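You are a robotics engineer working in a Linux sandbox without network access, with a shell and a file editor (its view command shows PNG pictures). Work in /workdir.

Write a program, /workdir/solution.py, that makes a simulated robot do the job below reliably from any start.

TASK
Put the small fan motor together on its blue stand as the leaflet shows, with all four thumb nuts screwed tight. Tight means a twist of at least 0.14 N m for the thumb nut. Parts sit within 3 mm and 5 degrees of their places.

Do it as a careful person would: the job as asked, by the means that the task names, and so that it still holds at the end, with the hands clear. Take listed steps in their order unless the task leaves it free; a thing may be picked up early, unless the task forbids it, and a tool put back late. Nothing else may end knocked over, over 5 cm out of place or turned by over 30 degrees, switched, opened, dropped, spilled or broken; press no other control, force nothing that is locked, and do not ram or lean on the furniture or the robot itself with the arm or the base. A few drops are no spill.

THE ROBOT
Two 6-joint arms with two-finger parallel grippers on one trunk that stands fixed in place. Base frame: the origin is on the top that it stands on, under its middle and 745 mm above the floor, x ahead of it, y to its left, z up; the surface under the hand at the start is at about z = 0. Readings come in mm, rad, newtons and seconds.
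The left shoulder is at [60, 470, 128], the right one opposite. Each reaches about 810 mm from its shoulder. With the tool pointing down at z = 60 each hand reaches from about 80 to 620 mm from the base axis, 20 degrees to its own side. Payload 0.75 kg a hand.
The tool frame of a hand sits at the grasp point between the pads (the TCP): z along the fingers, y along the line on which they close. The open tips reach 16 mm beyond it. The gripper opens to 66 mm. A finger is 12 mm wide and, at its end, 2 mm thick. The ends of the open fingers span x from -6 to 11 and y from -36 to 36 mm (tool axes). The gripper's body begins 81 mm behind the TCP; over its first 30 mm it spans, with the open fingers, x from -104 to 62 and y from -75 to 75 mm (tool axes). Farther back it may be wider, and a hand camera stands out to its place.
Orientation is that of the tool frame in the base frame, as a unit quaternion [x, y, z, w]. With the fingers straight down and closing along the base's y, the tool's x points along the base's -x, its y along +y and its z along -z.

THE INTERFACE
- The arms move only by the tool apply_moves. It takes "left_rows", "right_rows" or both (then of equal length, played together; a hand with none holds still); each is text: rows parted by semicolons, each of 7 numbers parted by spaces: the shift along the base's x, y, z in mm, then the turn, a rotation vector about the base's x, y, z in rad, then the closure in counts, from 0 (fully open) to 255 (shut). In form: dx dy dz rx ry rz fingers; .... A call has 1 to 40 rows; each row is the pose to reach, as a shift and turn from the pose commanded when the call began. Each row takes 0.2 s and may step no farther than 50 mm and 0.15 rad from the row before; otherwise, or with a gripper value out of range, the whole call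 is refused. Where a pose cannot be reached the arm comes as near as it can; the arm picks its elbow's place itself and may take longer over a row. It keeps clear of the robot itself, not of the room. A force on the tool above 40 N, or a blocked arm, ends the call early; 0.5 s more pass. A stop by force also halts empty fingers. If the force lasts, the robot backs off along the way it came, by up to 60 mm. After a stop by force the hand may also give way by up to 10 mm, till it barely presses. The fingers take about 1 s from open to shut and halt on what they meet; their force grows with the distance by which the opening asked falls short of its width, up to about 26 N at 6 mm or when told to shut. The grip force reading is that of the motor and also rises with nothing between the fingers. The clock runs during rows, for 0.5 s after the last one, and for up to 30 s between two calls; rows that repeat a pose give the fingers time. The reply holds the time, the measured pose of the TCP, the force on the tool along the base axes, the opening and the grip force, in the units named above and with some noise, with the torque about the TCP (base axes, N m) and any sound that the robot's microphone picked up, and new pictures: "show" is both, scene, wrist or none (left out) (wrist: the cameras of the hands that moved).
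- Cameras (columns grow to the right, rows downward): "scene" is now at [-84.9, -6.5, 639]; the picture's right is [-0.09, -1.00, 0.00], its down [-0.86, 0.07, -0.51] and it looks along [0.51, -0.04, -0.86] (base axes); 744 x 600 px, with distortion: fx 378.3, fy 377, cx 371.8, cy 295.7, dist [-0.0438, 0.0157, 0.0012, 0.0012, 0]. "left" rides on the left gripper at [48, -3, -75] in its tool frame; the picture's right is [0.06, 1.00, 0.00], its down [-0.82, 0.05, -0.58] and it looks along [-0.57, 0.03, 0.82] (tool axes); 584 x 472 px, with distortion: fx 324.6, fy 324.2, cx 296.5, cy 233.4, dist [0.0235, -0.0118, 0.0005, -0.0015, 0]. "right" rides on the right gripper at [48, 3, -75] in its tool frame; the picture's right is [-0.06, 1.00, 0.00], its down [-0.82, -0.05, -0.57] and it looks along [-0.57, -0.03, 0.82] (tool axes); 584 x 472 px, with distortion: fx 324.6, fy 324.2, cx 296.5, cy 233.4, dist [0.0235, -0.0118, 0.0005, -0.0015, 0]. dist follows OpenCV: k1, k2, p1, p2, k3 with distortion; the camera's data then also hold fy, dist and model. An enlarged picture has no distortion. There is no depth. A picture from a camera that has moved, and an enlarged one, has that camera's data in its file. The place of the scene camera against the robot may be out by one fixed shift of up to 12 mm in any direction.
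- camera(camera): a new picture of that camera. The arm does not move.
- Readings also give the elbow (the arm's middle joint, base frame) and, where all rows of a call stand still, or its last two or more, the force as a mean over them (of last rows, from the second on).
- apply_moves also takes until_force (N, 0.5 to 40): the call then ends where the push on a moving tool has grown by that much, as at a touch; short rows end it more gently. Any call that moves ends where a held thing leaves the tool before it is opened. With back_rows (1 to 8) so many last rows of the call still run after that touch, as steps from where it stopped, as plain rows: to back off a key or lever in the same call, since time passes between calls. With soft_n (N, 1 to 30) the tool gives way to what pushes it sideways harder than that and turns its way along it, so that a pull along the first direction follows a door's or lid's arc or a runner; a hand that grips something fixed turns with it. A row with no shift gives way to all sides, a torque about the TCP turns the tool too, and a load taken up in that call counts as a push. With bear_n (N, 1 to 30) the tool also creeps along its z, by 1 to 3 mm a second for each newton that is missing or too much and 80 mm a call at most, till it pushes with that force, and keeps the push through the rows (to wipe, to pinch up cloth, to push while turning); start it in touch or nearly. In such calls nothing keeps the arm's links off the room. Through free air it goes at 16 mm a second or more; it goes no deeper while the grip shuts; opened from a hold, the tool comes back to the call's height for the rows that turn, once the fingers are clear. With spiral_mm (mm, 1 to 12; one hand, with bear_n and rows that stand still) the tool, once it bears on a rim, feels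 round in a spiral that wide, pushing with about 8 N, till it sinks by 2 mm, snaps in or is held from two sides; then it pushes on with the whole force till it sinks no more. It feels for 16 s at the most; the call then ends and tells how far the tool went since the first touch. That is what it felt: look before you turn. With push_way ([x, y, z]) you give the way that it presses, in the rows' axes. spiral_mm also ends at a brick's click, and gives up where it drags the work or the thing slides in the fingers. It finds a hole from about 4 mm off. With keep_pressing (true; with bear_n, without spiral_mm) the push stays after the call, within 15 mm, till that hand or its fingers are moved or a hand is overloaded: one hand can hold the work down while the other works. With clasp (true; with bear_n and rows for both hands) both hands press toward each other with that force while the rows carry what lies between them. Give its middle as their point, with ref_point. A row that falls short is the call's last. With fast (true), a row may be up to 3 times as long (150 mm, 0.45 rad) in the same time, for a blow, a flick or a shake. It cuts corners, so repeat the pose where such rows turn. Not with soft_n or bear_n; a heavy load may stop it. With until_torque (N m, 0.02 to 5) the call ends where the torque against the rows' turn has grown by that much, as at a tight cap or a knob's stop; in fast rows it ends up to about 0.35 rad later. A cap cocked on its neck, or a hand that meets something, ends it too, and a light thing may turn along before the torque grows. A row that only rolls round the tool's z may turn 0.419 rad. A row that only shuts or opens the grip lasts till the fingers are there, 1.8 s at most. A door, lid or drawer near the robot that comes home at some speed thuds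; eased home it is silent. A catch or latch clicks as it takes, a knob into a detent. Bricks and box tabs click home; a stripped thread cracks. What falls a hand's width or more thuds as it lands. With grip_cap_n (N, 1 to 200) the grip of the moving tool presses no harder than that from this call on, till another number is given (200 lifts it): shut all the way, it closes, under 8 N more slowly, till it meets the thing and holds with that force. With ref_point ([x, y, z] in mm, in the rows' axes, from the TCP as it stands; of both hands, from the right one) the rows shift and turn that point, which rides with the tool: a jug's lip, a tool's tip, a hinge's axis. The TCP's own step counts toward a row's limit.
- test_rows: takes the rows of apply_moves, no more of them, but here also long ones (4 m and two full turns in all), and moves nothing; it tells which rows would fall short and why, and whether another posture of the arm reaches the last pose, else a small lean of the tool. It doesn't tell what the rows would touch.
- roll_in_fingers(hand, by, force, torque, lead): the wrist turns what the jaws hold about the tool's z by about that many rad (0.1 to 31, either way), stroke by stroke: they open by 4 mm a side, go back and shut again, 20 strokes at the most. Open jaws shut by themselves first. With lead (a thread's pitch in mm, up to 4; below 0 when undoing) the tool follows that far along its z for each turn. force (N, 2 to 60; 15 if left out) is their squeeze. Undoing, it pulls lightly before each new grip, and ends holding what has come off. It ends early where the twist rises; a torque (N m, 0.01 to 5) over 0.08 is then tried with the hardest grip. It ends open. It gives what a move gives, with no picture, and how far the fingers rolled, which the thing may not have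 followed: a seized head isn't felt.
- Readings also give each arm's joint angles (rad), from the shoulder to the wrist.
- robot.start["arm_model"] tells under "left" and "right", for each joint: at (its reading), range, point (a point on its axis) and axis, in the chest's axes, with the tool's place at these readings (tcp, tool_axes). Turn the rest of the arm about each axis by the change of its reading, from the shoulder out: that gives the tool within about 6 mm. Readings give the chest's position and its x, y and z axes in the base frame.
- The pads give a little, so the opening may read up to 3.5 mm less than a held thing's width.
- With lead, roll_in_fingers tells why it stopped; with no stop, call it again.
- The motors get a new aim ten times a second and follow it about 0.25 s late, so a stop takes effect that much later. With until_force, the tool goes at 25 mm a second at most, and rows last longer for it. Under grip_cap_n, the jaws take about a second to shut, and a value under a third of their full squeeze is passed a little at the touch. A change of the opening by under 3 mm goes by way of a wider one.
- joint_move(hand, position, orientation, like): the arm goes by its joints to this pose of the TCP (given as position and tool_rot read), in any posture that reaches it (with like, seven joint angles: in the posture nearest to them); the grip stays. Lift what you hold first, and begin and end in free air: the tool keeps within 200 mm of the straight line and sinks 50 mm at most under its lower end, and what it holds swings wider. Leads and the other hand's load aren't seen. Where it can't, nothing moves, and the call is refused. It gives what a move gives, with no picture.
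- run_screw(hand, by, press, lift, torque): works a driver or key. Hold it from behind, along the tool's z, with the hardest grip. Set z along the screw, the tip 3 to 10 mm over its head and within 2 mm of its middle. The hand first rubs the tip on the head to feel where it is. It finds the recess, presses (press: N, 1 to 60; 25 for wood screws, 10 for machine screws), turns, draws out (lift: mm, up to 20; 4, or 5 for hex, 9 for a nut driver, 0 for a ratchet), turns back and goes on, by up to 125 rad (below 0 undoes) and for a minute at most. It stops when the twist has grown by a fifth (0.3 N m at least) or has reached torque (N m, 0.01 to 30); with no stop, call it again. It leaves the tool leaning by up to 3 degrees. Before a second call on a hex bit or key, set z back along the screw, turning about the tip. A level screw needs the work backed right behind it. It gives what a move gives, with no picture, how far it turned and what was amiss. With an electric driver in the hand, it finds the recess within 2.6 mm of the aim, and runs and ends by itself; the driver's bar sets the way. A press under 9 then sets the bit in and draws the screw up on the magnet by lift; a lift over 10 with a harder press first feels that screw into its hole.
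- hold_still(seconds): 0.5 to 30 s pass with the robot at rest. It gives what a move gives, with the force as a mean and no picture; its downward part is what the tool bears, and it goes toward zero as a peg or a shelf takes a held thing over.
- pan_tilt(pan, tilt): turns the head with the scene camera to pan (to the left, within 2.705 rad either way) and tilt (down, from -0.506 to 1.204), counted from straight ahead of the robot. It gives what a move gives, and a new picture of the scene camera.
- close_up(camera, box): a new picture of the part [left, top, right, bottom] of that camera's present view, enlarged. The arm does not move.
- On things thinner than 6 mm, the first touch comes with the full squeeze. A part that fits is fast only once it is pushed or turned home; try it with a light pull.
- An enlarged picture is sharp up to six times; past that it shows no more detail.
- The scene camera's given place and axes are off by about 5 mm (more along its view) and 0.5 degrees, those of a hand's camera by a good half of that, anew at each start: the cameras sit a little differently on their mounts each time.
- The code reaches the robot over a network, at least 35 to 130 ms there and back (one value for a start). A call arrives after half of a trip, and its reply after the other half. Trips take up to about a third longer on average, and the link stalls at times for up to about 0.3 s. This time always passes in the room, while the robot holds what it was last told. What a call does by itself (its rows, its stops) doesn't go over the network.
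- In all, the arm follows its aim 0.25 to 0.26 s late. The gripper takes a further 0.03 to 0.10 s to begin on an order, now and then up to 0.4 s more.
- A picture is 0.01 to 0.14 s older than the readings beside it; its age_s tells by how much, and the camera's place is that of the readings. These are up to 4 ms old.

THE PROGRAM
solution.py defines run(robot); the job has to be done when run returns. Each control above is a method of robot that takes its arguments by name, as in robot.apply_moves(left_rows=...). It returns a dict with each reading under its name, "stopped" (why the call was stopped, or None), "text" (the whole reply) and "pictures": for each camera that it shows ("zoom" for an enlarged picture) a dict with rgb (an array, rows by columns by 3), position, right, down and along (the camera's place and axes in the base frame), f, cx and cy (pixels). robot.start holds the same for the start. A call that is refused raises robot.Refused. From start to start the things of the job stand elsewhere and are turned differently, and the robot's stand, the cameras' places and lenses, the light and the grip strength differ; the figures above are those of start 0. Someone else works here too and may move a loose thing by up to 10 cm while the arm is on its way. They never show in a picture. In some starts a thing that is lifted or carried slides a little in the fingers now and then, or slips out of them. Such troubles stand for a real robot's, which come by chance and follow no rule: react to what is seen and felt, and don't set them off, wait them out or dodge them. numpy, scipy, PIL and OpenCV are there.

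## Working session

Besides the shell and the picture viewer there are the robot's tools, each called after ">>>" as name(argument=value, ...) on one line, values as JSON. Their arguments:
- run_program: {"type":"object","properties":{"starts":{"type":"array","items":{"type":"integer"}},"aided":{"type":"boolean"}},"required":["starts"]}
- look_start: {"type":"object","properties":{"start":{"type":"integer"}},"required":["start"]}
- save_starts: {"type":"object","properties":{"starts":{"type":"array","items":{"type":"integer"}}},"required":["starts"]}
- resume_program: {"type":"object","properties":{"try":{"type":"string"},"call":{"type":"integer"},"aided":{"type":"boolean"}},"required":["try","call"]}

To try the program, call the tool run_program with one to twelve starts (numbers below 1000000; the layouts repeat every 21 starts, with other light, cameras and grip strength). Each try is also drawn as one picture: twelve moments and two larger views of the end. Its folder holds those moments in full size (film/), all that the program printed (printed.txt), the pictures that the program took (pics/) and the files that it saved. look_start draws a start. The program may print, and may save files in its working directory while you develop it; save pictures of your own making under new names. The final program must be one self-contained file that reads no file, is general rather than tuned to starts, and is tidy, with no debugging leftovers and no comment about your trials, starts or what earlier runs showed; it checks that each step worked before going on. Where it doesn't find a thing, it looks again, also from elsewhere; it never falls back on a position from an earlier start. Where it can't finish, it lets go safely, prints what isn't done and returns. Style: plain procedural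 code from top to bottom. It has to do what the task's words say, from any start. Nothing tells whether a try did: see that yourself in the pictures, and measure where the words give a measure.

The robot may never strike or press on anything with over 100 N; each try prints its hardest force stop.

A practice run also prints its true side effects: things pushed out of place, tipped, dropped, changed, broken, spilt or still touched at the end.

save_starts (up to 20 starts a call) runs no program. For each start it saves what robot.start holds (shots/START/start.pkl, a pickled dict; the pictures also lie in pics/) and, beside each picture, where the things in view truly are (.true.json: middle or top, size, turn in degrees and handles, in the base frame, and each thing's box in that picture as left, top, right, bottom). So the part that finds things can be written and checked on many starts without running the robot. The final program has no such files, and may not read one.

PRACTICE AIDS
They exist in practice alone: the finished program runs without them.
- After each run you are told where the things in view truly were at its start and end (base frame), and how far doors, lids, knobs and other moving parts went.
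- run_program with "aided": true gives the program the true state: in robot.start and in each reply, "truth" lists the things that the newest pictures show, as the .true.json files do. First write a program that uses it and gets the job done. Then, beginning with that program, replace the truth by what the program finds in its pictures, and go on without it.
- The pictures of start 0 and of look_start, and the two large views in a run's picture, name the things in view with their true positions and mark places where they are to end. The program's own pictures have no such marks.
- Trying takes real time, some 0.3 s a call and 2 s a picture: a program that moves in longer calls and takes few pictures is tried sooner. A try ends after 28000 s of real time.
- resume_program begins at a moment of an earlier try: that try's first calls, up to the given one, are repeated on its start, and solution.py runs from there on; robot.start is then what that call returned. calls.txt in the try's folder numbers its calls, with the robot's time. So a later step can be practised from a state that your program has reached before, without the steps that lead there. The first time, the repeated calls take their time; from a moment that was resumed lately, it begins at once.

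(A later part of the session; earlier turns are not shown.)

```bash
cd /workdir && cat src/n_nut.py src/p_survey.py src/y_run.py
```

```text
# ---------------------------------------------------------------- screwing a thumb nut down

TIPS = frame((0.7, 0, TIP[2]), pointing(0, 0))
ROLL_STIFFNESS = 9.0
TIGHT, WELL_TIGHT = 0.155, 0.19


def roll_to(cell, hand, angle):
    """Turns the last joint alone; a growing angle screws a nut on."""
    play(cell, hand, [np.r_[cell[hand]["aim"][:5], SIDE[hand] * angle]])


def twist(cell, hand):
    """The last joint's torque in N m, friction included: as it is read, and from how far the joint trails its aim."""
    trail = SIDE[hand] * (cell[hand]["aim"] - read_angles(cell, hand))[5]
    return (ROLL_STIFFNESS * trail + cell["reading"][hand + "_torque"][2]) / 2


def see_nut(cell, hand, step, z):
    """Looks at a nut that is about so high on its stud. Gives its pose and its height."""
    arm = cell[hand]
    view = see_motor(cell, hand)
    T = arm["drift"] @ home(cell, step, z)
    seen, agreement = max((fit(SHAPES["nut"], shifted(T, rise * EZ), [behind_motor(cell, view, arm["drift"])],
                               belief(T, (0.1, 0.1, 3), 0.001), COARSE[2:]) for rise in (0, -2, 2)), key=lambda found: found[1])
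    draw(cell, view, SHAPES["nut"], seen, "nut")  # DEV
    log(cell, "nut %.2f" % agreement, (seen - T)[:2, 3], "z %.1f" % (z + (seen - T)[2, 3]), "in hand", carry(inv(view["tool"]) @ seen, 17 * EZ))  # DEV
    if agreement < 0.3:
        raise RuntimeError("the nut is not on its stud")
    return seen, z + (seen - T)[2, 3]


def reach_back(cell, hand, step, z, leeway):
    """Lets go of a nut, swings back above it, where the fingers clear the shaft, and sinks round it again."""
    ease(cell, hand)
    set_fingers(cell, hand, 25, 3)
    for tries in range(5):
        above = (cell[hand]["drift"] @ home(cell, step, z + 24))[2, 3]
        if stroke(cell, hand, TIPS, above) < -4:
            stroke(cell, hand, TIPS, above + 5)
        roll_to(cell, hand, -FULL_ROLL)
        nut, z = see_nut(cell, hand, step, z)
        goal = frame(carry(nut, (12.7 + leeway) * EZ), rot(heading(tool_pose(cell, hand) @ TIPS) * EZ))
        steady(cell, hand, TIPS, goal, leeway / 2, False)
        short = stroke(cell, hand, TIPS, goal[2, 3], True)
        if short > leeway:
            short = stroke(cell, hand, TIPS, goal[2, 3] - 1)
        log(cell, "round nut short %.1f" % short, (tool_pose(cell, hand) @ TIPS - goal)[:2, 3])  # DEV
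        if abs(short) < leeway + 0.2 * tries:
            return z
    raise RuntimeError("the fingers don't get round a nut")


def run_down(cell, hand, checks, idle):
    """One stroke of the wrist, in so many parts. Tells whether the twist rose, as it does on the seat."""
    set_fingers(cell, hand, 13)
    for angle in np.linspace(-FULL_ROLL, FULL_ROLL, checks + 1)[1:]:
        roll_to(cell, hand, angle)
        log(cell, "  run %.1f twist %.3f" % (angle, twist(cell, hand)), cell["reading"][hand + "_torque"][2], opening(cell, hand))  # DEV
        if twist(cell, hand) > np.median(idle) + 0.055:
            return True
        idle.append(twist(cell, hand))
    return False


def tighten(cell, hand, idle):
    """Turns a seated nut in small steps with the hardest grip. Gives the twist that it bore beyond the idle one."""
    set_fingers(cell, hand, 0)
    twists = [0.0, 0.0]
    for angle in -FULL_ROLL + np.r_[0.04:0.9:0.04]:
        roll_to(cell, hand, angle)
        twists.append(twist(cell, hand) - np.median(idle))
        log(cell, "  tighten %.2f twist %.3f" % (angle, twists[-1]), cell["reading"][hand + "_torque"][2], opening(cell, hand))  # DEV
        if np.mean(twists[-2:]) > WELL_TIGHT:
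            return np.mean(twists[-2:])
        if opening(cell, hand) < 17:
            break
    return np.convolve(twists, np.ones(4) / 4).max()


def screw(cell, hand, step, z):
    """Runs a nut down stroke by stroke from a height, and tightens it."""
    idle, seated = [0.045, 0.045], False
    for _ in range(14):
        z = reach_back(cell, hand, step, np.clip(z, step["seat"], release_height(step)), 1.6 if seated else 2.2)
        if seated:
            borne = tighten(cell, hand, idle)
            if borne > TIGHT and z < step["seat"] + 1.8:
                log(cell, "TIGHT", step["at"], "%.3f idle %.3f" % (borne, np.median(idle)), "grip", cell["reading"][hand + "_finger_force"])  # DEV
                cell["tight"].append(step)
                return
            seated = borne > 0.06
        else:
            seated = run_down(cell, hand, 2 if z > step["seat"] + 2 and len(idle) < 9 else 8, idle)
    raise RuntimeError("a nut doesn't get tight")


def resume_nut(cell, step, z):
    """Goes back to a nut that is on its stud but not yet tight."""
    grasp, points = plain_grasp("nut", 0), obstacles(cell)
    cost, hand, turn = min((place_cost(cell, hand, step, grasp, turn, points), hand, turn) for hand in SIDE for turn in TURNS)
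    if cost == np.inf:
        raise RuntimeError("no hand reaches a nut")
    cell[hand]["drift"] = frame()
    travel(cell, hand, home(cell, step, SHAFT_TOP + 10, turn) @ grasp, 25)
    see_motor(cell, hand)
    poise(cell, hand, TIPS, cell[hand]["drift"] @ home(cell, step, z + 14, turn), 14, True)
    screw(cell, hand, step, z)
    let_go(cell, hand)


# ---------------------------------------------------------------- surveying the table

# The things in the order in which they are looked for, and how wide and how clear a patch of colour each makes.
PATCHES = {"stator": (50, 0.1), "cover": (80, 0.5), "bell": (56, 0.4), "holder": (30, 0.5), "nut": (20, 0.12),
           "bush": (14, 0.5), "spacer": (14, 0.45), "rotor": (28, 0.35), "ring": (26, 0.5)}
WORK_AREA = np.array(list(itertools.product((45, 660), (-440, 520), (0, 40))), float)


def scene_mosaic(cell):
    """One sharp view of the whole work area, put together from enlarged pictures of the scene camera."""
    lens, f = cell["scene"], 1700.0
    size = np.array(lens["rgb"].shape[1::-1])
    corners = project(lens, WORK_AREA)
    low, high = corners.min(0).clip(1), np.minimum(corners.max(0), size - 1)
    tile = size * lens["f"] / f
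    c = (lens["c"] - low) * f / lens["f"]
    rgb = np.zeros((*((high - low) * f / lens["f"]).astype(int)[::-1], 3), np.uint8)
    for corner in itertools.product(*[np.linspace(a, b - t, int((b - a) / t / 0.95) + 1) for a, b, t in zip(low, high, tile)]):
        picture = ask(cell, "close_up", camera="scene", box=np.r_[corner, corner + tile].tolist())["pictures"]["zoom"]
        k = f / picture["f"]
        M = np.array([[k, 0, c[0] - k * picture["cx"]], [0, k, c[1] - k * picture["cy"]]])
        cv2.warpAffine(np.ascontiguousarray(picture["rgb"]), M, rgb.shape[1::-1], rgb, borderMode=cv2.BORDER_TRANSPARENT)
    return {"rgb": rgb, "f": f, "c": c, "pose": lens["pose"], "screens": [], "height doubt": 1.5}


def cropped(view, point, radius):
    half = view["f"] * radius / carry(inv(view["pose"]), point)[2]
    size = np.array(view["rgb"].shape[1::-1])
    low = np.clip(project(view, point) - half, 0, size - 32).astype(int)
    high = np.clip(project(view, point) + half, low + 32, size).astype(int)
    rgb = view["rgb"][low[1]:high[1], low[0]:high[0]]
    return {"rgb": rgb, "image": smoothed(rgb), "c": view["c"] - low, **{key: view[key] for key in ("f", "pose", "screens", "height doubt")}}


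def colour_chart(view):
    """The view at about a pixel a mm, with masks of where it has each thing's colour, judged against the wood."""
    shrink = view["f"] / norm(at_height(view, np.divide(view["rgb"].shape[1::-1], 2), 0) - view["pose"][:3, 3])
    rgb = cv2.resize(view["rgb"], None, fx=1 / shrink, fy=1 / shrink, interpolation=cv2.INTER_AREA)
    r, g, b = cv2.split(np.log(smoothed(rgb) + 4))
    wood = (r > g) & (g > b + 0.15) & (g < b + 0.6)
    red, yellow, light = (v - np.median(v[wood] if wood.any() else v) for v in (r - g, g - b, g))
    grey, copper = yellow < -0.15, (red > 0.22) & (yellow > 0.45 * red) & (yellow < 2 * red)
    chart = {"rgb": rgb, "f": view["f"] / shrink, "c": (view["c"] + 0.5) / shrink - 0.5, "pose": view["pose"],
            "stand": (yellow < -0.33) & (red < -0.22), "leaflet": grey & (light > 0), "strange": np.hypot(red, yellow) > 0.14,
            "stator": copper, "bush": copper, "cover": grey & (light < -0.35), "bell": grey, "rotor": yellow < -0.12,
            "ring": yellow < -0.07, "nut": (yellow > 0.4) & (yellow > 2.2 * red), "spacer": (red > 0.35) & (yellow < 0.3 * red),
            "holder": (red > 0.07) & (red < 0.3) & (yellow < 2 * red)}
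    floor = at_height(chart, np.dstack(np.meshgrid(np.r_[2:r.shape[1]:4], np.r_[2:r.shape[0]:4])), 20)[..., :2]
    free = ((floor > WORK_AREA[0, :2]) & (floor < WORK_AREA[-1, :2])).all(2)
    chart["free"] = cv2.resize(np.uint8(free), r.shape[::-1], interpolation=cv2.INTER_NEAREST)
    for at in SHOULDER.values():
        blot(chart, OWN_DOTS[np.linalg.norm(OWN_DOTS - at, axis=1) < 200])
    return chart


def blot(chart, points):
    """Marks what a thing covers in the chart as accounted for."""
    points = points[carry(inv(chart["pose"]), points)[:, 2] > 20]
    if len(points):
        hull = cv2.convexHull(project(chart, points).astype(np.int32))
        cv2.fillConvexPoly(chart["free"], hull, 0)
        cv2.polylines(chart["free"], [hull], True, 0, 3)


def opened(mask, size):
    return cv2.morphologyEx(np.uint8(mask), cv2.MORPH_OPEN, np.ones((size, size), np.uint8))


def patches(chart, kind, size, most):
    """The pixels at which there are patches of a thing's colour and about its size, the clearest first."""
    too_large = cv2.dilate(opened(chart[kind], int(1.6 * size)), np.ones((size, size), np.uint8))
    mask = np.float32(chart[kind] * chart["free"] * (1 - 0.8 * too_large))
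    heat, pixels = cv2.blur(mask, (size, size)) - cv2.blur(mask, (2 * size, 2 * size)), []
    while len(pixels) < most and heat.max() > 0.05:
        pixels.append(cv2.minMaxLoc(heat)[3])
        cv2.circle(heat, pixels[-1], int(0.85 * size), 0, -1)
    return pixels


def stands_out(chart, kind, T):
    """By how much more of a thing's outline than of its surroundings has the thing's colour."""
    inside = np.zeros_like(chart["free"])
    points = DOTS[kind][DOTS[kind][:, 2] < 50]
    cv2.fillConvexPoly(inside, cv2.convexHull(project(chart, carry(T, points)).astype(np.int32)), 1)
    around = (cv2.dilate(inside, np.ones((13, 13), np.uint8)) - inside) * chart["free"]
    return chart[kind][inside > 0].sum() / (inside.sum() + 1) - chart[kind][around > 0].sum() / (around.sum() + 1)


def spot(cell, view, chart, kind, count):
    """Up to so many things of a kind that a view shows."""
    found, (size, clearness) = [], PATCHES[kind]
    for pixel in patches(chart, kind, size, count + 6):
        if sum(thing["agreement"] > SURE for thing in found) < count:
            point, doubt = at_height(chart, pixel, 22), 36 if kind == "rotor" else 6 + size / 4
            T, agreement = recognise(cell, kind, cropped(view, point, 1.3 * extent(kind) + 2 * doubt), point, doubt, 0.65)
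            found.append({"kind": kind, "pose": T, "agreement": agreement * (stands_out(chart, kind, T) > clearness)})
            found = [a for a in found if not any(b["agreement"] > a["agreement"] and apart(a, b) < 0.7 * size for b in found)]
    found = sorted((thing for thing in found if thing["agreement"] > LIKELY), key=lambda thing: -thing["agreement"])[:count]
    for thing in found:
        blot(chart, carry(thing["pose"], DOTS[kind]))
    return found


def find_stand(cell, view, chart):
    """Finds the stand and its board. That they stand level on the table corrects the scene camera's place."""
    guesses = []
    for pixel in patches(chart, "stand", 120, 3):
        point = at_height(chart, pixel, BOARD_TOP + 16) - 16 * EZ
        near = cropped(view, point + 50 * EZ, 150)
        guesses += [(*slide(STAND, frame(point, rot(turn * DEG * EZ)), near, 40, 5), near) for turn in range(-90, 90, 6)]
    T, agreement = max((fit(STAND, T, [near], belief(T, 20, 0.2), COARSE)
                        for T, _, near in sorted(guesses, key=lambda guess: -guess[1])[:3]),
                       key=lambda found: found[1], default=(None, 0))
    if agreement < LIKELY:
        raise RuntimeError("the stand is not in sight")
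    cell["stand"] = levelled(T)
    view["pose"] = chart["pose"] = cell["scene"]["pose"] = cell["stand"] @ inv(T) @ view["pose"]
    whole = {**chart, "image": smoothed(chart["rgb"]), "screens": []}
    guesses = [slide(BOARD, cell["stand"] @ frame(R=rot(turn * DEG * EZ)), whole, 60)[0] for turn in (0, 90)]
    cell["board"] = levelled(max((fit(BOARD, T, [whole], belief(levelled(T), (20, 20, 0.01), (1e-4, 1e-4, 0.1)), COARSE)
                                  for T in guesses), key=lambda found: found[1])[0])


def leaflet_dots(chart):
    """Points on the leaflet, which leans back from the lower edge of the largest white patch."""
    count, labels, stats, _ = cv2.connectedComponentsWithStats(
        cv2.morphologyEx(chart["leaflet"] * chart["free"], cv2.MORPH_CLOSE, np.ones((3, 3), np.uint8)))
    if count < 2 or stats[1:, cv2.CC_STAT_WIDTH].max() < 150:
        return np.zeros((0, 3))
    white = labels == 1 + np.argmax(stats[1:, cv2.CC_STAT_WIDTH])
    columns = np.flatnonzero(white.any(0))
    edge = at_height(chart, np.column_stack([columns, len(white) - np.argmax(white[::-1, columns], 0)]), 0)
    lines = [(a, unit(np.cross(EZ, b - a))) for a, b in zip(edge[::5], edge[len(edge) // 2::5])]
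    foot = max((edge[np.abs((edge - a) @ back) < 3] for a, back in lines), key=len)
    along, middle = unit(foot[-1] - foot[0]), (foot[-1] + foot[0]) / 2
    return np.array([middle + s * along + z * (EZ + 0.52 * np.cross(EZ, along))
                     for s in np.linspace(-212, 212, 31) for z in np.linspace(0, 265, 20)])


def heap_dots(chart):
    """Points over whatever else lies about, taken to be a heap that rises from its edge."""
    depth = cv2.distanceTransform(opened(chart["strange"] * chart["free"], 24), cv2.DIST_L2, 3)
    pixels = 8 * np.argwhere(depth[::8, ::8] > 0)
    heights = np.minimum(8 + 0.9 * depth[pixels[:, 0], pixels[:, 1]], 100)
    points = at_height(chart, pixels[:, ::-1], heights[:, None])
    return points[cKDTree(OWN_DOTS).query(points)[0] > 60]


def lacking(cell, kind):
    """How many things of a kind are neither on the motor nor known to lie somewhere."""
    known = sum(thing["kind"] == kind for thing in cell["fitted"] + cell["loose"])
    return max(1, sum(step["kind"] == kind for step in STEPS)) - known


def gather(cell, view, chart, kinds):
    """Adds the lacking things that a view shows to the loose ones."""
    for points in [cell["leaflet"]] + [carry(thing["pose"], DOTS[thing["kind"]]) for thing in cell["loose"]]:
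        blot(chart, points)
    for kind in kinds:
        cell["loose"] += spot(cell, behind_motor(cell, view), chart, kind, lacking(cell, kind))


def blot_motor(cell, chart):
    points = motor_dots({**cell, "fitted": cell["fitted"] + [cell["begun"]] * bool(cell["begun"])})
    blot(chart, points[(points[:, 2] > 26) & (points[:, 2] < 50)])
    blot(chart, points[points[:, 2] > 40])
    chart["free"] &= 1 - cv2.dilate(opened(chart["stand"], 5), np.ones((5, 5), np.uint8))


def follow_stand(cell):
    """Measures anew where the stand is, as it is loose. Gives the view of the motor."""
    S, begun, shape = cell["stand"], cell["begun"], motor_shape(cell)
    for _ in range(2):
        view = enlarged(cell, "scene", cell["scene"], carry(S, 65 * EZ), 110)
        screens = placed_solids(SHAPES[begun["kind"]], home({"stand": S}, begun)) if begun else []
        T, agreement = track(shape, S, {**view, "screens": screens}, belief(S, (20, 20, 0.02), (1e-4, 1e-4, 0.2)), 25)
        draw(cell, view, shape, T, "stand")  # DEV
        log(cell, "STAND %.2f" % agreement, (T - cell["stand"])[:3, 3], "%.1f" % (heading(T) / DEG))  # DEV
        if agreement > 0.38:
            cell["stand"] = levelled(T)
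            return view
        wide = enlarged(cell, "scene", cell["scene"], carry(S, 65 * EZ), 200)
        T = max((slide(shape, S @ frame(R=rot(turn * DEG * EZ)), wide, 120) for turn in range(-100, 101, 5)),
                key=lambda guess: guess[1])[0]
        S = levelled(frame(at_height(wide, project(wide, T[:3, 3]), BOARD_TOP), T[:3, :3]))
    raise RuntimeError("the motor is not to be found")


def check_begun(cell, view):
    """Looks whether the part that was last brought to the motor is home, or is stuck on the way."""
    step = cell["begun"]
    kind, seen = step["kind"], (frame(), 0.0)
    view = behind_motor(cell, view)
    for z in np.arange(step["seat"], step["mouths"][0] + 3, 2.5):
        T = home(cell, step, z)
        found = fit(SHAPES[kind], T, [view], belief(T, (0.15, 0.15, 1), 0.01), COARSE[3:])
        seen = found if found[1] > seen[1] + 0.03 else seen
    T, agreement = seen
    z = T[2, 3] - BOARD_TOP
    draw(cell, view, SHAPES[kind], T, "check")  # DEV
    log(cell, "CHECK", kind, "%.2f" % agreement, (T - home(cell, step))[:3, 3], "lean %.1f" % (lean(T) / DEG), "lacking", lacking(cell, kind))  # DEV
    if agreement < 0.38:
        cell["begun"] = None
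    elif z < step["seat"] + 2 and (kind != "nut" or step in cell["tight"]):
        cell["fitted"].append(step)
        cell["begun"] = None
    else:
        cell["loose"].append({"kind": kind, "pose": T, "on motor": True})


def survey(cell):
    """Finds with the scene camera where everything is. What it can't see is taken to lie where it lay."""
    view = scene_mosaic(cell)
    chart = colour_chart(view)
    if "stand" not in cell:
        find_stand(cell, view, chart)
    motor_view = follow_stand(cell)
    earlier, cell["loose"] = [thing for thing in cell["loose"] if not thing.get("on motor")], []
    if cell["begun"]:
        check_begun(cell, motor_view)
    if any(step["kind"] == "rotor" for step in cell["fitted"]):
        see_shaft(cell, motor_view)
    check_empty(cell, motor_view)  # DEV
    blot_motor(cell, chart)
    cell["leaflet"] = leaflet_dots(chart)
    gather(cell, view, chart, PATCHES)
    blot(chart, motor_dots(cell))
    cell["heaps"] = heap_dots(chart)
    for thing in earlier:
        if lacking(cell, thing["kind"]) and all(apart(thing, other) > 15 for other in cell["loose"]):
            cell["loose"].append({**thing, "unseen": True})
    log_survey(cell, chart)  # DEV


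def search(cell, kind):
    """Looks with the hands' cameras for a part that the scene camera doesn't show, first round the motor."""
    spots = [cell["stand"][:3, 3] + step for step in ((90, 40, 0), (90, -40, 0))]
    for point in spots + [np.array([x, y, 0.0]) for y in (330, 130, -100, -300) for x in (450, 220)]:
        hand = "left" if point[1] > cell["stand"][1, 3] else "right"
        watch(cell, hand, point, distance=240)
        view = look(cell, hand, point, 300)
        chart = colour_chart(view)
        blot_motor(cell, chart)
        gather(cell, view, chart, [kind])
        if any(thing["kind"] == kind for thing in cell["loose"]):
            return
    raise RuntimeError("no %s is to be found" % kind)


# ---------------------------------------------------------------- the job

def new_cell(robot):
    cell = {"robot": robot, "reading": dict(robot.start), "fitted": [], "loose": [], "failed grips": [],
            "begun": None, "tight": [], "shaft": np.zeros(2)}
    for hand in SIDE:
        cell[hand] = new_arm(cell, hand)
    for hand in SIDE:
        jump(cell, hand, angles_for(cell, hand, parking_pose(hand)))
        cell[hand]["parked"] = True
    cell["scene"] = make_view(ask(cell, "pan_tilt", pan=0.0, tilt=0.8)["pictures"]["scene"])
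    return cell


def calibrate(cell, hand):
    for turn, distance, tilt in ((0, 260, 20), (-0.8, 210, 30), (0.8, 210, 30), (0, 190, 10)):
        watch(cell, hand, carry(cell["stand"], 50 * EZ), turn, distance, tilt)
        sight_stand(cell, hand, 30)


def next_steps(cell):
    """The step that is due; the nuts may go on in any order."""
    steps = [step for step in STEPS if step not in cell["fitted"]]
    return steps if steps and steps[0]["kind"] == "nut" else steps[:1]


def free_hands(cell):
    """Sets down what a hand still holds and takes both arms out of the way."""
    for hand in SIDE:
        if still_holds(cell, hand):
            rise(cell, hand)
            see_held(cell, hand)
            set_down(cell, hand, plan_relay(cell, hand, next_steps(cell)))
        elif cell[hand]["holds"] or cell[hand]["width"] < opening(cell, hand) - 2:
            let_go(cell, hand)
        park(cell, hand)


def do_step(cell, steps):
    """Fetches a part and puts it on, or first to a spot from which it can be taken better."""
    kind = steps[0]["kind"]
    if not any(thing["kind"] == kind for thing in cell["loose"]):
        search(cell, kind)
    things = [thing for thing in cell["loose"] if thing["kind"] == kind]
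    things = [thing for thing in things if thing.get("on motor")] or [thing for thing in things if not thing.get("unseen")] or things
    if kind == "nut" and things[0].get("on motor"):
        cell["loose"] = [thing for thing in cell["loose"] if thing is not things[0]]
        return resume_nut(cell, cell["begun"], things[0]["pose"][2, 3] - BOARD_TOP)
    options = place_options(cell, steps)
    plan = plan_pick(cell, things, options)
    thing = plan.get("thing", things[0])
    hand = plan.get("hand", "left" if centre(thing)[1] > 0 else "right")
    for _ in SIDE:
        inspect(cell, hand, thing)
        plan = plan_pick(cell, [thing], options)
        if plan["cost"] == np.inf:
            raise RuntimeError("no hand can take the %s" % kind)
        if plan["hand"] == hand:
            break
        hand = plan["hand"]
    log(cell, "PLAN", kind, {key: plan[key] for key in ("hand", "tilt", "width", "direct")}, "turn %.0f cost %.0f" % (plan["turn"] / DEG, plan["cost"]))  # DEV
    park(cell, OTHER[hand])
    pick(cell, plan)
    place = plan_place(cell, hand, steps) if plan["direct"] else None
    if place:
        put_on(cell, hand, *place)
    else:
        set_down(cell, hand, plan_relay(cell, hand, steps))


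def run(robot):
    cell = new_cell(robot)
    survey(cell)
    for hand in SIDE:
        calibrate(cell, hand)
    tries = [0] * (len(STEPS) + 1)
    while next_steps(cell) and tries[len(cell["fitted"])] < 8:
        try:
            tries[len(cell["fitted"])] += 1
            free_hands(cell)
            survey(cell)
            if len(cell["fitted"]) >= STOP: break  # DEV
            if next_steps(cell):
                do_step(cell, next_steps(cell))
        except (RuntimeError, robot.Refused) as trouble:
            log(cell, "TROUBLE", trouble, where_raised())  # DEV
            print("Setback:", trouble)
    free_hands(cell)
    undone = [step["kind"] for step in STEPS if step not in cell["fitted"]]
    print("Not done: " + ", ".join(undone) if undone else "The motor is together and its four nuts are tight.")
    print(" " * 3000)  # DEV
```

```bash
cd /workdir && cat src/b_shapes.py src/c_parts.py src/d_fit.py; cat dev/z.py; cat build.py
```

```text
# ---------------------------------------------------------------- shapes
# A shape has creases (point, tangent, two face normals, bevel, weight), round uprights whose
# outline depends on the view (x, y, radius, foot, top, side) and convex solids (planes).

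SIDES = 12
AROUND = np.array([[np.cos(a), np.sin(a), 0] for a in np.arange(SIDES) * 2 * np.pi / SIDES])


def creases(P, T, N1, N2, bevel, weight):
    columns = [np.broadcast_to(v, P.shape) for v in (P, T, N1, N2)]
    return np.column_stack(columns + [np.full(len(P), bevel), np.full(len(P), weight)])


def block(hx, hy, corner, z0, z1, x=0.0, y=0.0, bevel=0.3, step=2.0, rims=(1, 1), sides=True):
    """An upright prism on a rectangle with rounded corners; rims are the weights of foot and top."""
    P, N, uprights = [], [], []
    signs = [(1, 1), (-1, 1), (-1, -1), (1, -1)]
    centres = [np.array([x + sx * (hx - corner), y + sy * (hy - corner), 0]) for sx, sy in signs]
    for k in range(4):
        count = int(corner * np.pi / 2 / step + 0.55)
        for a in (k + (np.arange(count) + 0.5) / max(count, 1)) * np.pi / 2:
            N.append([np.cos(a), np.sin(a), 0])
            P.append(centres[k])
        side = centres[(k + 1) % 4] - centres[k]
        count = int(norm(side) / step + 0.55)
        for share in (np.arange(count) + 0.5) / max(count, 1):
            N.append([np.cos((k + 1) * np.pi / 2), np.sin((k + 1) * np.pi / 2), 0])
            P.append(centres[k] + share * side)
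        if sides and hx > corner:
            uprights.append([*centres[k][:2], corner, z0 + bevel, z1 - bevel, *signs[k], step])
    if sides and hx <= corner:
        uprights.append([x, y, corner, z0 + bevel, z1 - bevel, 0, 0, step])
    N = np.array(N)
    P = np.array(P) + (corner - bevel) * N
    edges = [creases(P + (z - up * bevel) * EZ, np.cross(EZ, N), N, up * EZ, bevel, weight)
             for z, up, weight in ((z0, -1, rims[0]), (z1, 1, rims[1])) if weight]
    reach = np.abs(AROUND[:, :2]) @ [hx - corner, hy - corner] + 0.966 * corner + AROUND[:, :2] @ [x, y]
    planes = np.vstack([np.column_stack([AROUND, reach]), [[0, 0, 1, z1], [0, 0, -1, -z0]]])
    planes[:, 3] -= 0.15 + 0.4 * bevel
    return {"creases": edges, "uprights": uprights, "solids": [planes]}


def rod(r, z0, z1, x=0.0, y=0.0, **options):
    return block(r, r, r, z0, z1, x, y, **options)


def hole(r, z, x=0.0, y=0.0, ry=None, up=1, step=1.0, weight=1.0):
    """The rim of a round or oval opening in a level face."""
    ry = ry or r
    count = 4 * int((r + ry) * np.pi / 4 / step + 0.55)
    a = (np.arange(count) + 0.5) * 2 * np.pi / count
    P = np.column_stack([x + r * np.cos(a), y + ry * np.sin(a), z + 0 * a])
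    T = unit(np.column_stack([-r * np.sin(a), ry * np.cos(a), 0 * a]))
    return {"creases": [creases(P, T, up * EZ, up * EZ, 0.0, weight)], "uprights": [], "solids": []}


def tube(r, height, bore, outer, inner):
    """A tube with chamfers of the given sizes on its outer and inner rims."""
    a = np.arange(0, 2 * np.pi, 2 * np.pi / int(7 * r + 0.55))
    out = np.column_stack([np.cos(a), np.sin(a), 0 * a])
    edges = []
    for up, z in ((EZ, height), (-EZ, 0)):
        for radius, depth, n1, n2 in ((r, outer, out, out + up), (r - outer, 0, out + up, up),
                                      (bore + inner, 0, up, up - out), (bore, inner, up - out, -out)):
            edges.append(creases(radius * out + z * EZ - depth * up, np.cross(EZ, out), unit(n1), unit(n2), 0.0, 1.0))
    shape = rod(r, outer, height - outer, bevel=0.0, step=0.7, rims=(0, 0))
    return {**shape, "creases": edges, "solids": rod(r, inner, height - inner, bevel=0.0)["solids"]}


def join(*shapes):
    return {key: [item for shape in shapes for item in shape[key]] for key in ("creases", "uprights", "solids")}


def placed_solids(shape, T):
    return [np.column_stack([s[:, :3] @ T[:3, :3].T, s[:, 3] + s[:, :3] @ T[:3, :3].T @ T[:3, 3]])
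            for s in shape["solids"]]


def moved(shape, step):
    x, y, z = step
    return {"creases": [c + np.r_[step, np.zeros(11)] for c in shape["creases"]],
            "uprights": [np.add(u, [x, y, 0, z, z, 0, 0, 0]) for u in shape["uprights"]],
            "solids": placed_solids(shape, frame(step))}


def hidden(P, eye, solids):
    """Which of the points have a solid between them and the eye."""
    out = np.zeros(len(P), bool)
    for s in solids:
        room = s[:, 3:] - s[:, :3] @ P.T
        rate = room - (s[:, 3] - s[:, :3] @ eye)[:, None]
        t = room / np.where(np.abs(rate) < 1e-9, 1e-9, rate)
        out |= np.where(rate < -1e-9, t, 0).max(0).clip(0) < np.where(rate >= -1e-9, t, 1).min(0).clip(max=1)
    return out


def outline(shape, eye):
    """Points, tangents and weights of a shape's edges as seen from the eye, all in its own axes."""
    c = np.vstack(shape["creases"])
    P, T, N1, N2, bevel, weight = c[:, :3], c[:, 3:6], c[:, 6:9], c[:, 9:12], c[:, 12], c[:, 13]
    sight = unit(eye - P)
    a, b = (N1 * sight).sum(1), (N2 * sight).sum(1)
    both = (a > 0) & (b > 0)
    out = unit(np.where(both[:, None], N1 + N2, N1 * np.abs(b)[:, None] + N2 * np.abs(a)[:, None]))
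    faint = (bevel > 0.15) | (np.abs((N1 * N2).sum(1) - 0.7) < 0.2)
    points, tangents = [P + bevel[:, None] * out], [T]
    weights = [weight * (np.maximum(a, b) > 0.12) * np.where(both & faint, 0.3, 1.0)]
    for x, y, r, z0, z1, sx, sy, step in shape["uprights"]:
        towards = np.arctan2(eye[1] - y, eye[0] - x)
        spread = np.arccos(min(1.0, r / (np.hypot(eye[0] - x, eye[1] - y) + 1e-9)))
        count = int((z1 - z0) / step + 1.05)
        z = z0 + (np.arange(count) + 0.5) * (z1 - z0) / count
        for angle in (towards - spread, towards + spread):
            nx, ny = np.cos(angle), np.sin(angle)
            points.append(np.column_stack([x + r * nx + 0 * z, y + r * ny + 0 * z, z]))
            tangents.append(np.tile(EZ, (count, 1)))
            weights.append(np.full(count, float(spread > 0.5 and nx * sx >= 0 and ny * sy >= 0)))
    return np.vstack(points), np.vstack(tangents), np.concatenate(weights)


# ---------------------------------------------------------------- the motor's parts and the fingers
# Each part has its origin in the middle of its foot, with z up.

BOARD_TOP = 9.0
STUDS = [(24.0, 24.0), (-24.0, 24.0), (-24.0, -24.0), (24.0, -24.0)]
STUD_TOP, SHAFT_TOP = 118.0, 152.0


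def vents(at, length, z):
    return join(*[hole(3.05, z, x=s * at, ry=length) for s in (1, -1)],
                *[hole(length, z, y=s * at, ry=3.05) for s in (1, -1)])


def stud_holes(z):
    return join(*[hole(2.74, z, x, y, step=0.8) for x, y in STUDS])


def solid_only(shape):
    return {**shape, "creases": [], "uprights": []}


STAND = join(block(54.7, 69.7, 1, 0, 15.8, bevel=1, step=3, rims=(0.2, 0.7)),
             block(31.7, 47.8, 1, 15.8, 30.2, bevel=1, step=3, rims=(0.2, 0.7)),
             block(29, 29, 5.2, 30.2, 38, bevel=0.1, rims=(0.3, 1)), vents(21, 8.05, 38), hole(7.36, 38),
             *[rod(5, 38, 58, x, y, rims=(0, 1), step=1.5) for x, y in STUDS],
             *[rod(2.27, 58, STUD_TOP, x, y, bevel=1.2, rims=(0, 1), step=1.3) for x, y in STUDS],
             *[block(7, 10, 0.5, 38, 40.6, 0, y) for y in (36, -36)])
SHAPES = {
    "bush": tube(7.03, 14, 4.2, 0.65, 1.0),
    "ring": tube(13, 9, 7.68, 1.0, 1.0),
    "spacer": tube(7, 9, 4.28, 0.6, 1.0),
    "stator": join(block(29, 29, 5.3, 7, 27, bevel=0.1, step=1.5), stud_holes(27), hole(15.4, 27, weight=0.4),
                   hole(21, 0.3, weight=0), {**rod(24.8, 27, 34.8, bevel=3, rims=(0, 0.4), sides=False), "solids": []},
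                   *[solid_only(rod(4.6, 0.5, 33.5, *(21 * way[:2]))) for way in AROUND]),
    "rotor": join(rod(4, 0, 14, bevel=1, step=1, rims=(1, 0)), rod(6.4, 14, 24.3, step=1, rims=(1, 0)),
                  rod(15, 24.3, 43.9, bevel=1, step=1), rod(4, 43.9, 118.2, bevel=1, step=1, rims=(0, 1))),
    "bell": join(block(29, 29, 5.2, 10, 18, bevel=0.1, step=1.5), stud_holes(18), vents(21, 8.05, 18),
                 hole(7.36, 18), *[rod(5, 0, 10, x, y, rims=(1, 0), step=1.2) for x, y in STUDS]),
    "cover": join(rod(43.75, 0.5, 13.9, bevel=0.6), rod(11.4, 13.9, 25.5, bevel=0.6, step=1, rims=(0, 1)),
                  hole(4.83, 25.5), stud_holes(13.9), vents(31, 8.7, 13.9)),
    "nut": join(rod(5.15, 0.3, 12.8, bevel=1.2, step=0.7, rims=(1, 0)), rod(9.9, 12.8, 22, bevel=0.6, step=0.8),
                hole(3.33, 22, step=0.5)),
    "holder": tube(16, 16.2, 4.3, 1.0, 1.0),
}
BOARD = block(135, 310, 1, -BOARD_TOP, 0, bevel=0.5, step=5, rims=(0.5, 1))

# For each part: its radius and height, into how many like turns it repeats (0: it is round), and its
# grip: the height of the finger tips, the opening before and after, and the favoured tilt in degrees.
PARTS = {kind: dict(zip(("radius", "height", "fold", "tips", "open", "shut", "tilt"), row)) for kind, row in {
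    "bush": (7, 14, 0, 5.8, 32, 13.2, 20),
    "ring": (13, 9, 0, 1.5, 44, 24.6, 20),
    "spacer": (7, 9, 0, 1.5, 32, 12.9, 20),
    "stator": (39, 34.5, 4, 11.0, 66, 57.8, 10),
    "rotor": (15, 118.2, 0, 80.0, 40, 7.5, 20),
    "bell": (39, 18, 4, 8.0, 66, 57.7, 10),
    "cover": (44, 25.5, 4, 15.5, 46, 23.2, 20),
    "nut": (10, 22, 0, 11.5, 38, 18.8, 0)}.items()}

# The leaflet's steps: the part, where it goes on the stand, the heights of its foot at which it has
# to enter a hole or pass over a rod, and the height at which it is home.
STEPS = [dict(zip(("kind", "at", "mouths", "seat"), row)) for row in (
    ("bush", (0, 0), (38,), 34),
    ("ring", (0, 0), (48,), 38),
    ("stator", (0, 0), (111,), 51),
    ("rotor", (0, 0), (54,), 34.5),
    ("spacer", (0, 0), (152,), 78.5),
    ("bell", (0, 0), (142, 118), 78),
    ("bush", (0, 0), (152, 96), 92),
    ("ring", (0, 0), (152, 106), 96),
    ("cover", (0, 0), (140, 110), 96),
    *[("nut", stud, (118,), 110) for stud in STUDS])]
TIP = np.array([3.45, 0.0, 16.4])


def fingers(width):
    """The two fingers in the tool's axes, at an opening; their solids are a little too large."""
    edges, solids = [], []
    for side in (1, -1):
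        mirror = np.array([1, side, 1])
        back, front = np.array([-1.5, width / 2 - 0.1, 16.3]), np.array([8.4, width / 2, 16.4])
        for start, run, count in ((back, front - back, 14), (back, 36 * np.array([-0.367, 0.102, -1]), 36),
                                  (front + 1.37 * EY, 30 * np.array([0.193, 0.454, -1]), 36)):
            P = (start + run * (np.arange(count)[:, None] + 0.5) / count) * mirror
            edges.append(creases(P, unit(run * mirror), -EZ, -EZ, 0.0, 1.0))
        faces = (((-1, 0, 0.367), back), ((1, 0, 0.193), front), ((0, -1, -0.102), front),
                 ((0, 1, 0.454), front + 1.37 * EY), ((0, 0, 1), front), ((0, 0, -1), -81 * EZ), ((0, 1, 0), front + 27 * EY))
        knuckle = (((1, 0, 0), 29 * EX), ((-1, 0, 0), 0 * EX), ((0, -1, 0), front + 5 * EY),
                   ((0, 1, 0), front + 27 * EY), ((0.66, 0, 0.75), (19, 0, -33)), ((0, 0, -1), -58 * EZ))
        solids += [np.array([[*(np.array(n) * mirror), np.dot(n, p) + 0.5] for n, p in planes])
                   for planes in (faces, knuckle)]
    return {"creases": edges, "uprights": [], "solids": solids}


# ---------------------------------------------------------------- fitting shapes to pictures

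def smoothed(rgb):
    return cv2.GaussianBlur(rgb.astype(np.float32), (0, 0), 0.8)


def make_view(picture, pose=None):
    """A picture with its camera; pose replaces the camera's given place where it is known better."""
    given = frame(picture["position"], np.column_stack([picture[k] for k in ("right", "down", "along")]))
    given[:3, :3] = Rotation.from_matrix(given[:3, :3]).as_matrix()
    rgb = np.ascontiguousarray(picture["rgb"])
    f, cx, cy = picture["f"], picture["cx"], picture["cy"]
    if picture.get("dist") is not None:
        lens = np.array([[f, 0, cx], [0, picture["fy"], cy], [0, 0, 1]])
        rgb = cv2.undistort(rgb, lens, np.array(picture["dist"]), None, np.array([[f, 0, cx], [0, f, cy], [0, 0, 1]]))
    return {"rgb": rgb, "image": smoothed(rgb), "f": f, "c": np.array([cx, cy]),
            "given": given, "pose": given if pose is None else pose, "screens": [], "height doubt": 3.0}


def project(view, points):
    local = carry(inv(view["pose"]), points)
    return view["c"] + view["f"] * local[..., :2] / np.maximum(local[..., 2:], 1.0)


def ray(view, pixel):
    d = (np.asarray(pixel, float) - view["c"]) / view["f"]
    return unit(np.concatenate([d, np.ones(d.shape[:-1] + (1,))], -1) @ view["pose"][:3, :3].T)


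def at_height(view, pixel, z):
    d = ray(view, pixel)
    return view["pose"][:3, 3] + d * ((z - view["pose"][2, 3]) / np.minimum(d[..., 2:], -1e-3))


def in_picture(view, uv, margin=3):
    height, width = view["rgb"].shape[:2]
    return (uv >= margin).all(-1) & (uv[..., 0] < width - margin) & (uv[..., 1] < height - margin)


def seen_edges(shape, T, view):
    """Those edge points of a shape at pose T that the view can show, in the shape's axes."""
    eye = view["pose"][:3, 3]
    own_eye = carry(inv(T), eye)
    P, tangent, weight = outline(shape, own_eye)
    keep = np.flatnonzero((weight > 0) & in_picture(view, project(view, carry(T, P))))
    keep = keep[~hidden(P[keep], own_eye, shape["solids"])]
    keep = keep[~hidden(carry(T, P[keep]), eye, view["screens"])]
    return P[keep], tangent[keep], weight[keep]


def drawn(view, T, P, tangent):
    """Pixels of edge points and the directions across the edges."""
    uv = project(view, carry(T, P))
    along = unit(project(view, carry(T, P + 0.1 * tangent)) - uv)
    return uv, along[:, ::-1] * [1, -1]


def sample(image, uv):
    return cv2.remap(image, uv.astype(np.float32), None, cv2.INTER_LINEAR, borderMode=cv2.BORDER_REPLICATE)


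def nearest_edges(view, uv, across, reach):
    """For each pixel, the signed distance to the most likely edge across it, and that edge's clarity."""
    steps = np.arange(-int(reach) - 3, int(reach) + 4)
    line = uv[:, None] + steps[None, :, None] * across[:, None]
    along = across[:, None, ::-1] * [1, -1]
    left, middle, right = (sample(view["image"], line + k * along) for k in (-1.5, 0, 1.5))
    profile = (left + middle + right) / 3
    slope = np.linalg.norm(profile[:, 2:] - profile[:, :-2], axis=2) / 2
    askew = np.linalg.norm(right - left, axis=2)[:, 2:-2] / 3
    before, peak, after = slope[:, :-2], slope[:, 1:-1], slope[:, 2:]
    clarity = np.clip(peak - 1.5 * askew - 0.4, 0, None) * 100 / (profile[:, 2:-2].mean(2) + 25)
    clarity = clarity / (clarity + 5) * ((peak >= before) & (peak > after))
    best = np.argmax(clarity * np.exp(-(steps[2:-2] / reach) ** 2), 1)
    before, peak, after, clarity = (v[np.arange(len(uv)), best] for v in (before, peak, after, clarity))
    fine = 0.5 * (after - before) / np.maximum(2 * peak - before - after, 1e-6)
    return steps[2:-2][best] + fine.clip(-0.5, 0.5), clarity


def edge_rates(view, points, across, about):
    """Pixels that edge points move across their edges for a shift and for a turn about a point."""
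    local = carry(inv(view["pose"]), points)
    slant = -(across * local[:, :2]).sum(1) / local[:, 2]
    rate = (np.column_stack([across, slant]) * (view["f"] / local[:, 2:])) @ view["pose"][:3, :3].T
    return np.hstack([rate, np.cross(points - about, rate)])


def belief(T, shift, turn, about=None, axes=np.eye(3)):
    """What is expected of a pose: T, give or take so much shift and turn along and about the axes."""
    scale = np.concatenate([np.broadcast_to(shift, 3), np.broadcast_to(turn, 3)])
    return {"pose": T, "point": carry(inv(T), T[:3, 3] if about is None else about),
            "root": np.kron(np.eye(2), axes.T) / scale[:, None]}


def fit(shape, T, views, expected, reaches=(8, 5, 3, 2, 1.5)):
    """Moves a shape until its edges lie on those of the pictures. Gives its pose and how well they agree."""
    agreement = 0.0
    for reach in reaches:
        found = []
        for view in views:
            P, tangent, weight = seen_edges(shape, T, view)
            if len(P) > 5:
                uv, across = drawn(view, T, P, tangent)
                scale = view["f"] / norm(carry(T, P.mean(0)) - view["pose"][:3, 3])
                blur = max(1.0, 0.17 * scale)
                gap, clarity = nearest_edges(view, uv, across, reach * blur)
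                found.append((view, P, across, uv + gap[:, None] * across, weight, clarity, blur))
        if not found:
            return T, 0.0
        for _ in range(4):
            about = carry(T, expected["point"])
            off = np.r_[about - carry(expected["pose"], expected["point"]), rotvec(T @ inv(expected["pose"]))]
            H = expected["root"].T @ expected["root"]
            g = -H @ off
            hits = total = 0.0
            for view, P, across, target, weight, clarity, blur in found:
                points = carry(T, P)
                miss = ((target - project(view, points)) * across).sum(1) / blur
                J = edge_rates(view, points, across, about) / blur
                w = weight * clarity / (1 + (miss / (0.5 * reach)) ** 2) ** 2 / (0.6 * reach) ** 2
                H, g = H + J.T @ (J * w[:, None]), g + J.T @ (w * miss)
                hits += across.T * (weight * np.minimum(1, 4 * clarity) * np.exp(-(miss / 1.3) ** 2)) @ across
                total += across.T * weight @ across
            step = np.linalg.solve(H, g)
            T = shifted(turned(T, step[3:], about), step[:3])
            agreement = np.sqrt(abs(np.linalg.det(hits)) / np.linalg.det(total + 4 * np.eye(2)))
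    return T, float(agreement)


def slope_maps(view, shrink):
    """The clarity of edges in eight directions, in a picture made smaller by the factor."""
    if ("slopes", shrink) not in view:
        image = cv2.resize(view["image"], None, fx=1 / shrink, fy=1 / shrink, interpolation=cv2.INTER_AREA)
        gx, gy = (cv2.Sobel(image, -1, *order) / 8 for order in ((1, 0), (0, 1)))
        xx, xy, yy = (gx * gx).sum(2), (gx * gy).sum(2), (gy * gy).sum(2)
        angles = np.arange(8) * np.pi / 8
        slopes = np.array([np.sqrt(np.abs(xx * c * c + 2 * xy * c * s + yy * s * s))
                           for c, s in zip(np.cos(angles), np.sin(angles))], np.float32)
        clear = (slopes - 1.5 * np.roll(slopes, 4, 0) - 0.5).clip(0) * 100 / (image.mean(2) + 25)
        view["slopes", shrink] = np.array([cv2.GaussianBlur(c / (c + 6), (0, 0), 1.0) for c in clear])
    return view["slopes", shrink]


def slide(shape, T, view, reach, shrink=2):
    """Searches across the line of sight, up to reach mm, for the place where the shape's edges show best."""
    P, tangent, weight = seen_edges(shape, T, view)
    if len(P) < 10:
        return T, 0.0
    thin = slice(None, None, len(P) // 500 + 1)
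    uv, across = drawn(view, T, P[thin], tangent[thin])
    eye = view["pose"][:3, 3]
    n = int(reach * view["f"] / norm(carry(T, P.mean(0)) - eye) / shrink) + 1
    maps = np.pad(slope_maps(view, shrink), ((0, 0), (n, n + 2), (n, n + 2)))
    way = np.round(np.arctan2(across[:, 1], across[:, 0]) * 8 / np.pi).astype(int) % 8
    score = np.zeros((2 * n + 1, 2 * n + 1), np.float32)
    for (u, v), k, w in zip(((uv + 0.5) / shrink).astype(int), way, weight[thin]):
        score += w * maps[k, v:v + 2 * n + 1, u:u + 2 * n + 1]
    dv, du = np.unravel_index(np.argmax(score), score.shape)
    middle = uv.mean(0)
    turn = swing(ray(view, middle), ray(view, middle + shrink * np.array([du - n, dv - n])))
    return turned(T, turn, eye), float(score.max() / weight[thin].sum())


import os,pickle,time
np.set_printoptions(precision=1,suppress=True,linewidth=220)
KIND={'bronze bush':'bush','felt oil ring':'ring','copper wound stator':'stator','rotor':'rotor','shaft spacer':'spacer','end bell':'bell','round vented cover':'cover','thumb nut':'nut'}
def log(cell,*a): print('%6.1f'%cell['reading']['time'],*a,flush=True)
def truth_world(cell,T,first):
    S=[t for t in T if 'stand' in t['name']][0]['centre']
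    if first:
        cell['stand']=frame([S[0],S[1],9]);cell['board']=frame([S[0]+10,S[1],9]);cell['leaflet']=cell['heaps']=np.zeros((0,3))
        for t in T:
            if 'leaflet' in t['name']:
                cell['leaflet']=carry(frame([*t['centre'][:2],0],rot((t['yaw']+90)*DEG*EZ)),[(-96+z*.52,y,z) for y in np.linspace(-210,210,29) for z in np.linspace(0,265,20)])
    cell['loose']=[{'kind':'holder','pose':frame(carry(cell['board'],[75,-140,0])),'misses':[]}]
    for t in T:
        if t['name'] in KIND and (np.abs(np.subtract(t['centre'][:2],S[:2])).max()>32):
            k=KIND[t['name']];c=np.array(t['centre']);d=c-cell['board'][:3,3];out=np.sign(d[0])*EX if abs(abs(d[0])-135)<abs(abs(d[1])-310) else np.sign(d[1])*EY
            R=rot(np.cross(EZ,out)*t['tilt']*DEG)@rot((t['yaw']*DEG if PARTS[k]['fold'] else 0)*EZ)
            if t['tilt']>60: R=rot(t['yaw']*DEG*EZ)@rot(t['tilt']*DEG*EY)
            cell['loose'].append({'kind':k,'pose':frame(c-R[:,2]*PARTS[k]['height']/2,R),'misses':[]})
import traceback
STOP=99;NP=[0]
def draw(cell,view,shape,T,name):
    k=1.3;im=cv2.resize(view['rgb'][:,:,::-1],None,fx=k,fy=k,interpolation=cv2.INTER_CUBIC);P,t,w=seen_edges(shape,T,view)
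    for (u,v) in project(view,carry(T,P)): cv2.circle(im,(int(round((u+.5)*k-.5)),int(round((v+.5)*k-.5))),1,(0,255,0),-1)
    os.makedirs('d',exist_ok=True);cv2.imwrite('d/%06.1f_%s.jpg'%(cell['reading']['time'],name),im)
    pickle.dump(({k:v for k,v in view.items() if k in('f','c','pose','screens','tool','height doubt')},cv2.imencode('.webp',view['rgb'],[cv2.IMWRITE_WEBP_QUALITY,95])[1],T),open('d/%06.1f_%s.pkl'%(cell['reading']['time'],name),'wb'))
def where(cell,hand):
    arm=cell[hand];T=inv(arm['drift']@cell['stand'])@tool_pose(cell,hand)@arm['grip']
    return '%s %s F %s'%(T[:3,3],T[:2,2]/DEG,cell['reading'][hand+'_wrist_force'])
MAXT=4
def where_raised():
    global STOP
    NP[0]+=1
    if NP[0]>=MAXT: STOP=0
    return '>'.join(f.name for f in traceback.extract_tb(__import__('sys').exc_info()[2])[1:])
def log_survey(cell,ch):
    if 'reading' not in cell: cell['chart']=ch;return
    cv2.imwrite('d/%06.1f_survey.jpg'%cell['reading']['time'],(ch['rgb'][:,:,::-1]*(.6+.4*ch['free'][...,None])).astype(np.uint8))
    log(cell,'SURVEY fitted',len(cell['fitted']),'cpu %.0f'%time.process_time(),' '.join('%s%s(%.0f,%.0f%s)%.0f'%(t['kind'][:3],'?'*bool(t.get('unseen')),*centre(t)[:2],',L%.0f'%(lean(t['pose'])/DEG) if lean(t['pose'])>.1 else '',100*t.get('agreement',0)) for t in cell['loose']),'lacking',[k for k in PATCHES if lacking(cell,k)])
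    pickle.dump({k:v for k,v in cell.items() if k not in('robot','reading','scene','left','right')},open('d/%06.1f_cell.pkl'%cell['reading']['time'],'wb'))
_ask=ask
def ask(cell,control,**a):
    r=_ask(cell,control,**a)
    for l in r['text'].split('\n'):
        if 'sound' in l.lower() or 'heard' in l.lower(): log(cell,'SOUND',l[:150])
    return r
def check_empty(cell,view):
    if view and next_steps(cell) and not cell['begun']: print('  EMPTY',end='');check_begun({**cell,'begun':next_steps(cell)[0],'fitted':list(cell['fitted']),'loose':[],'reading':{'time':cell['reading']['time']+.1}},view)
import sys,glob,re
# python3 build.py [extra dev file] ; "final" strips DEV lines
s=''.join(open(f).read() for f in sorted(glob.glob('/workdir/src/[a-y]_*.py')))
for a in sys.argv[1:]:
    if a=='final': s=''.join(l for l in s.splitlines(True) if '# DEV' not in l)
    elif '=' in a: s+='\n'+a+'\n'
    else: s+='\n'+open(a).read()
open('/workdir/solution.py','w').write(s.rstrip()+'\n')
compile(s,'solution.py','exec')
```

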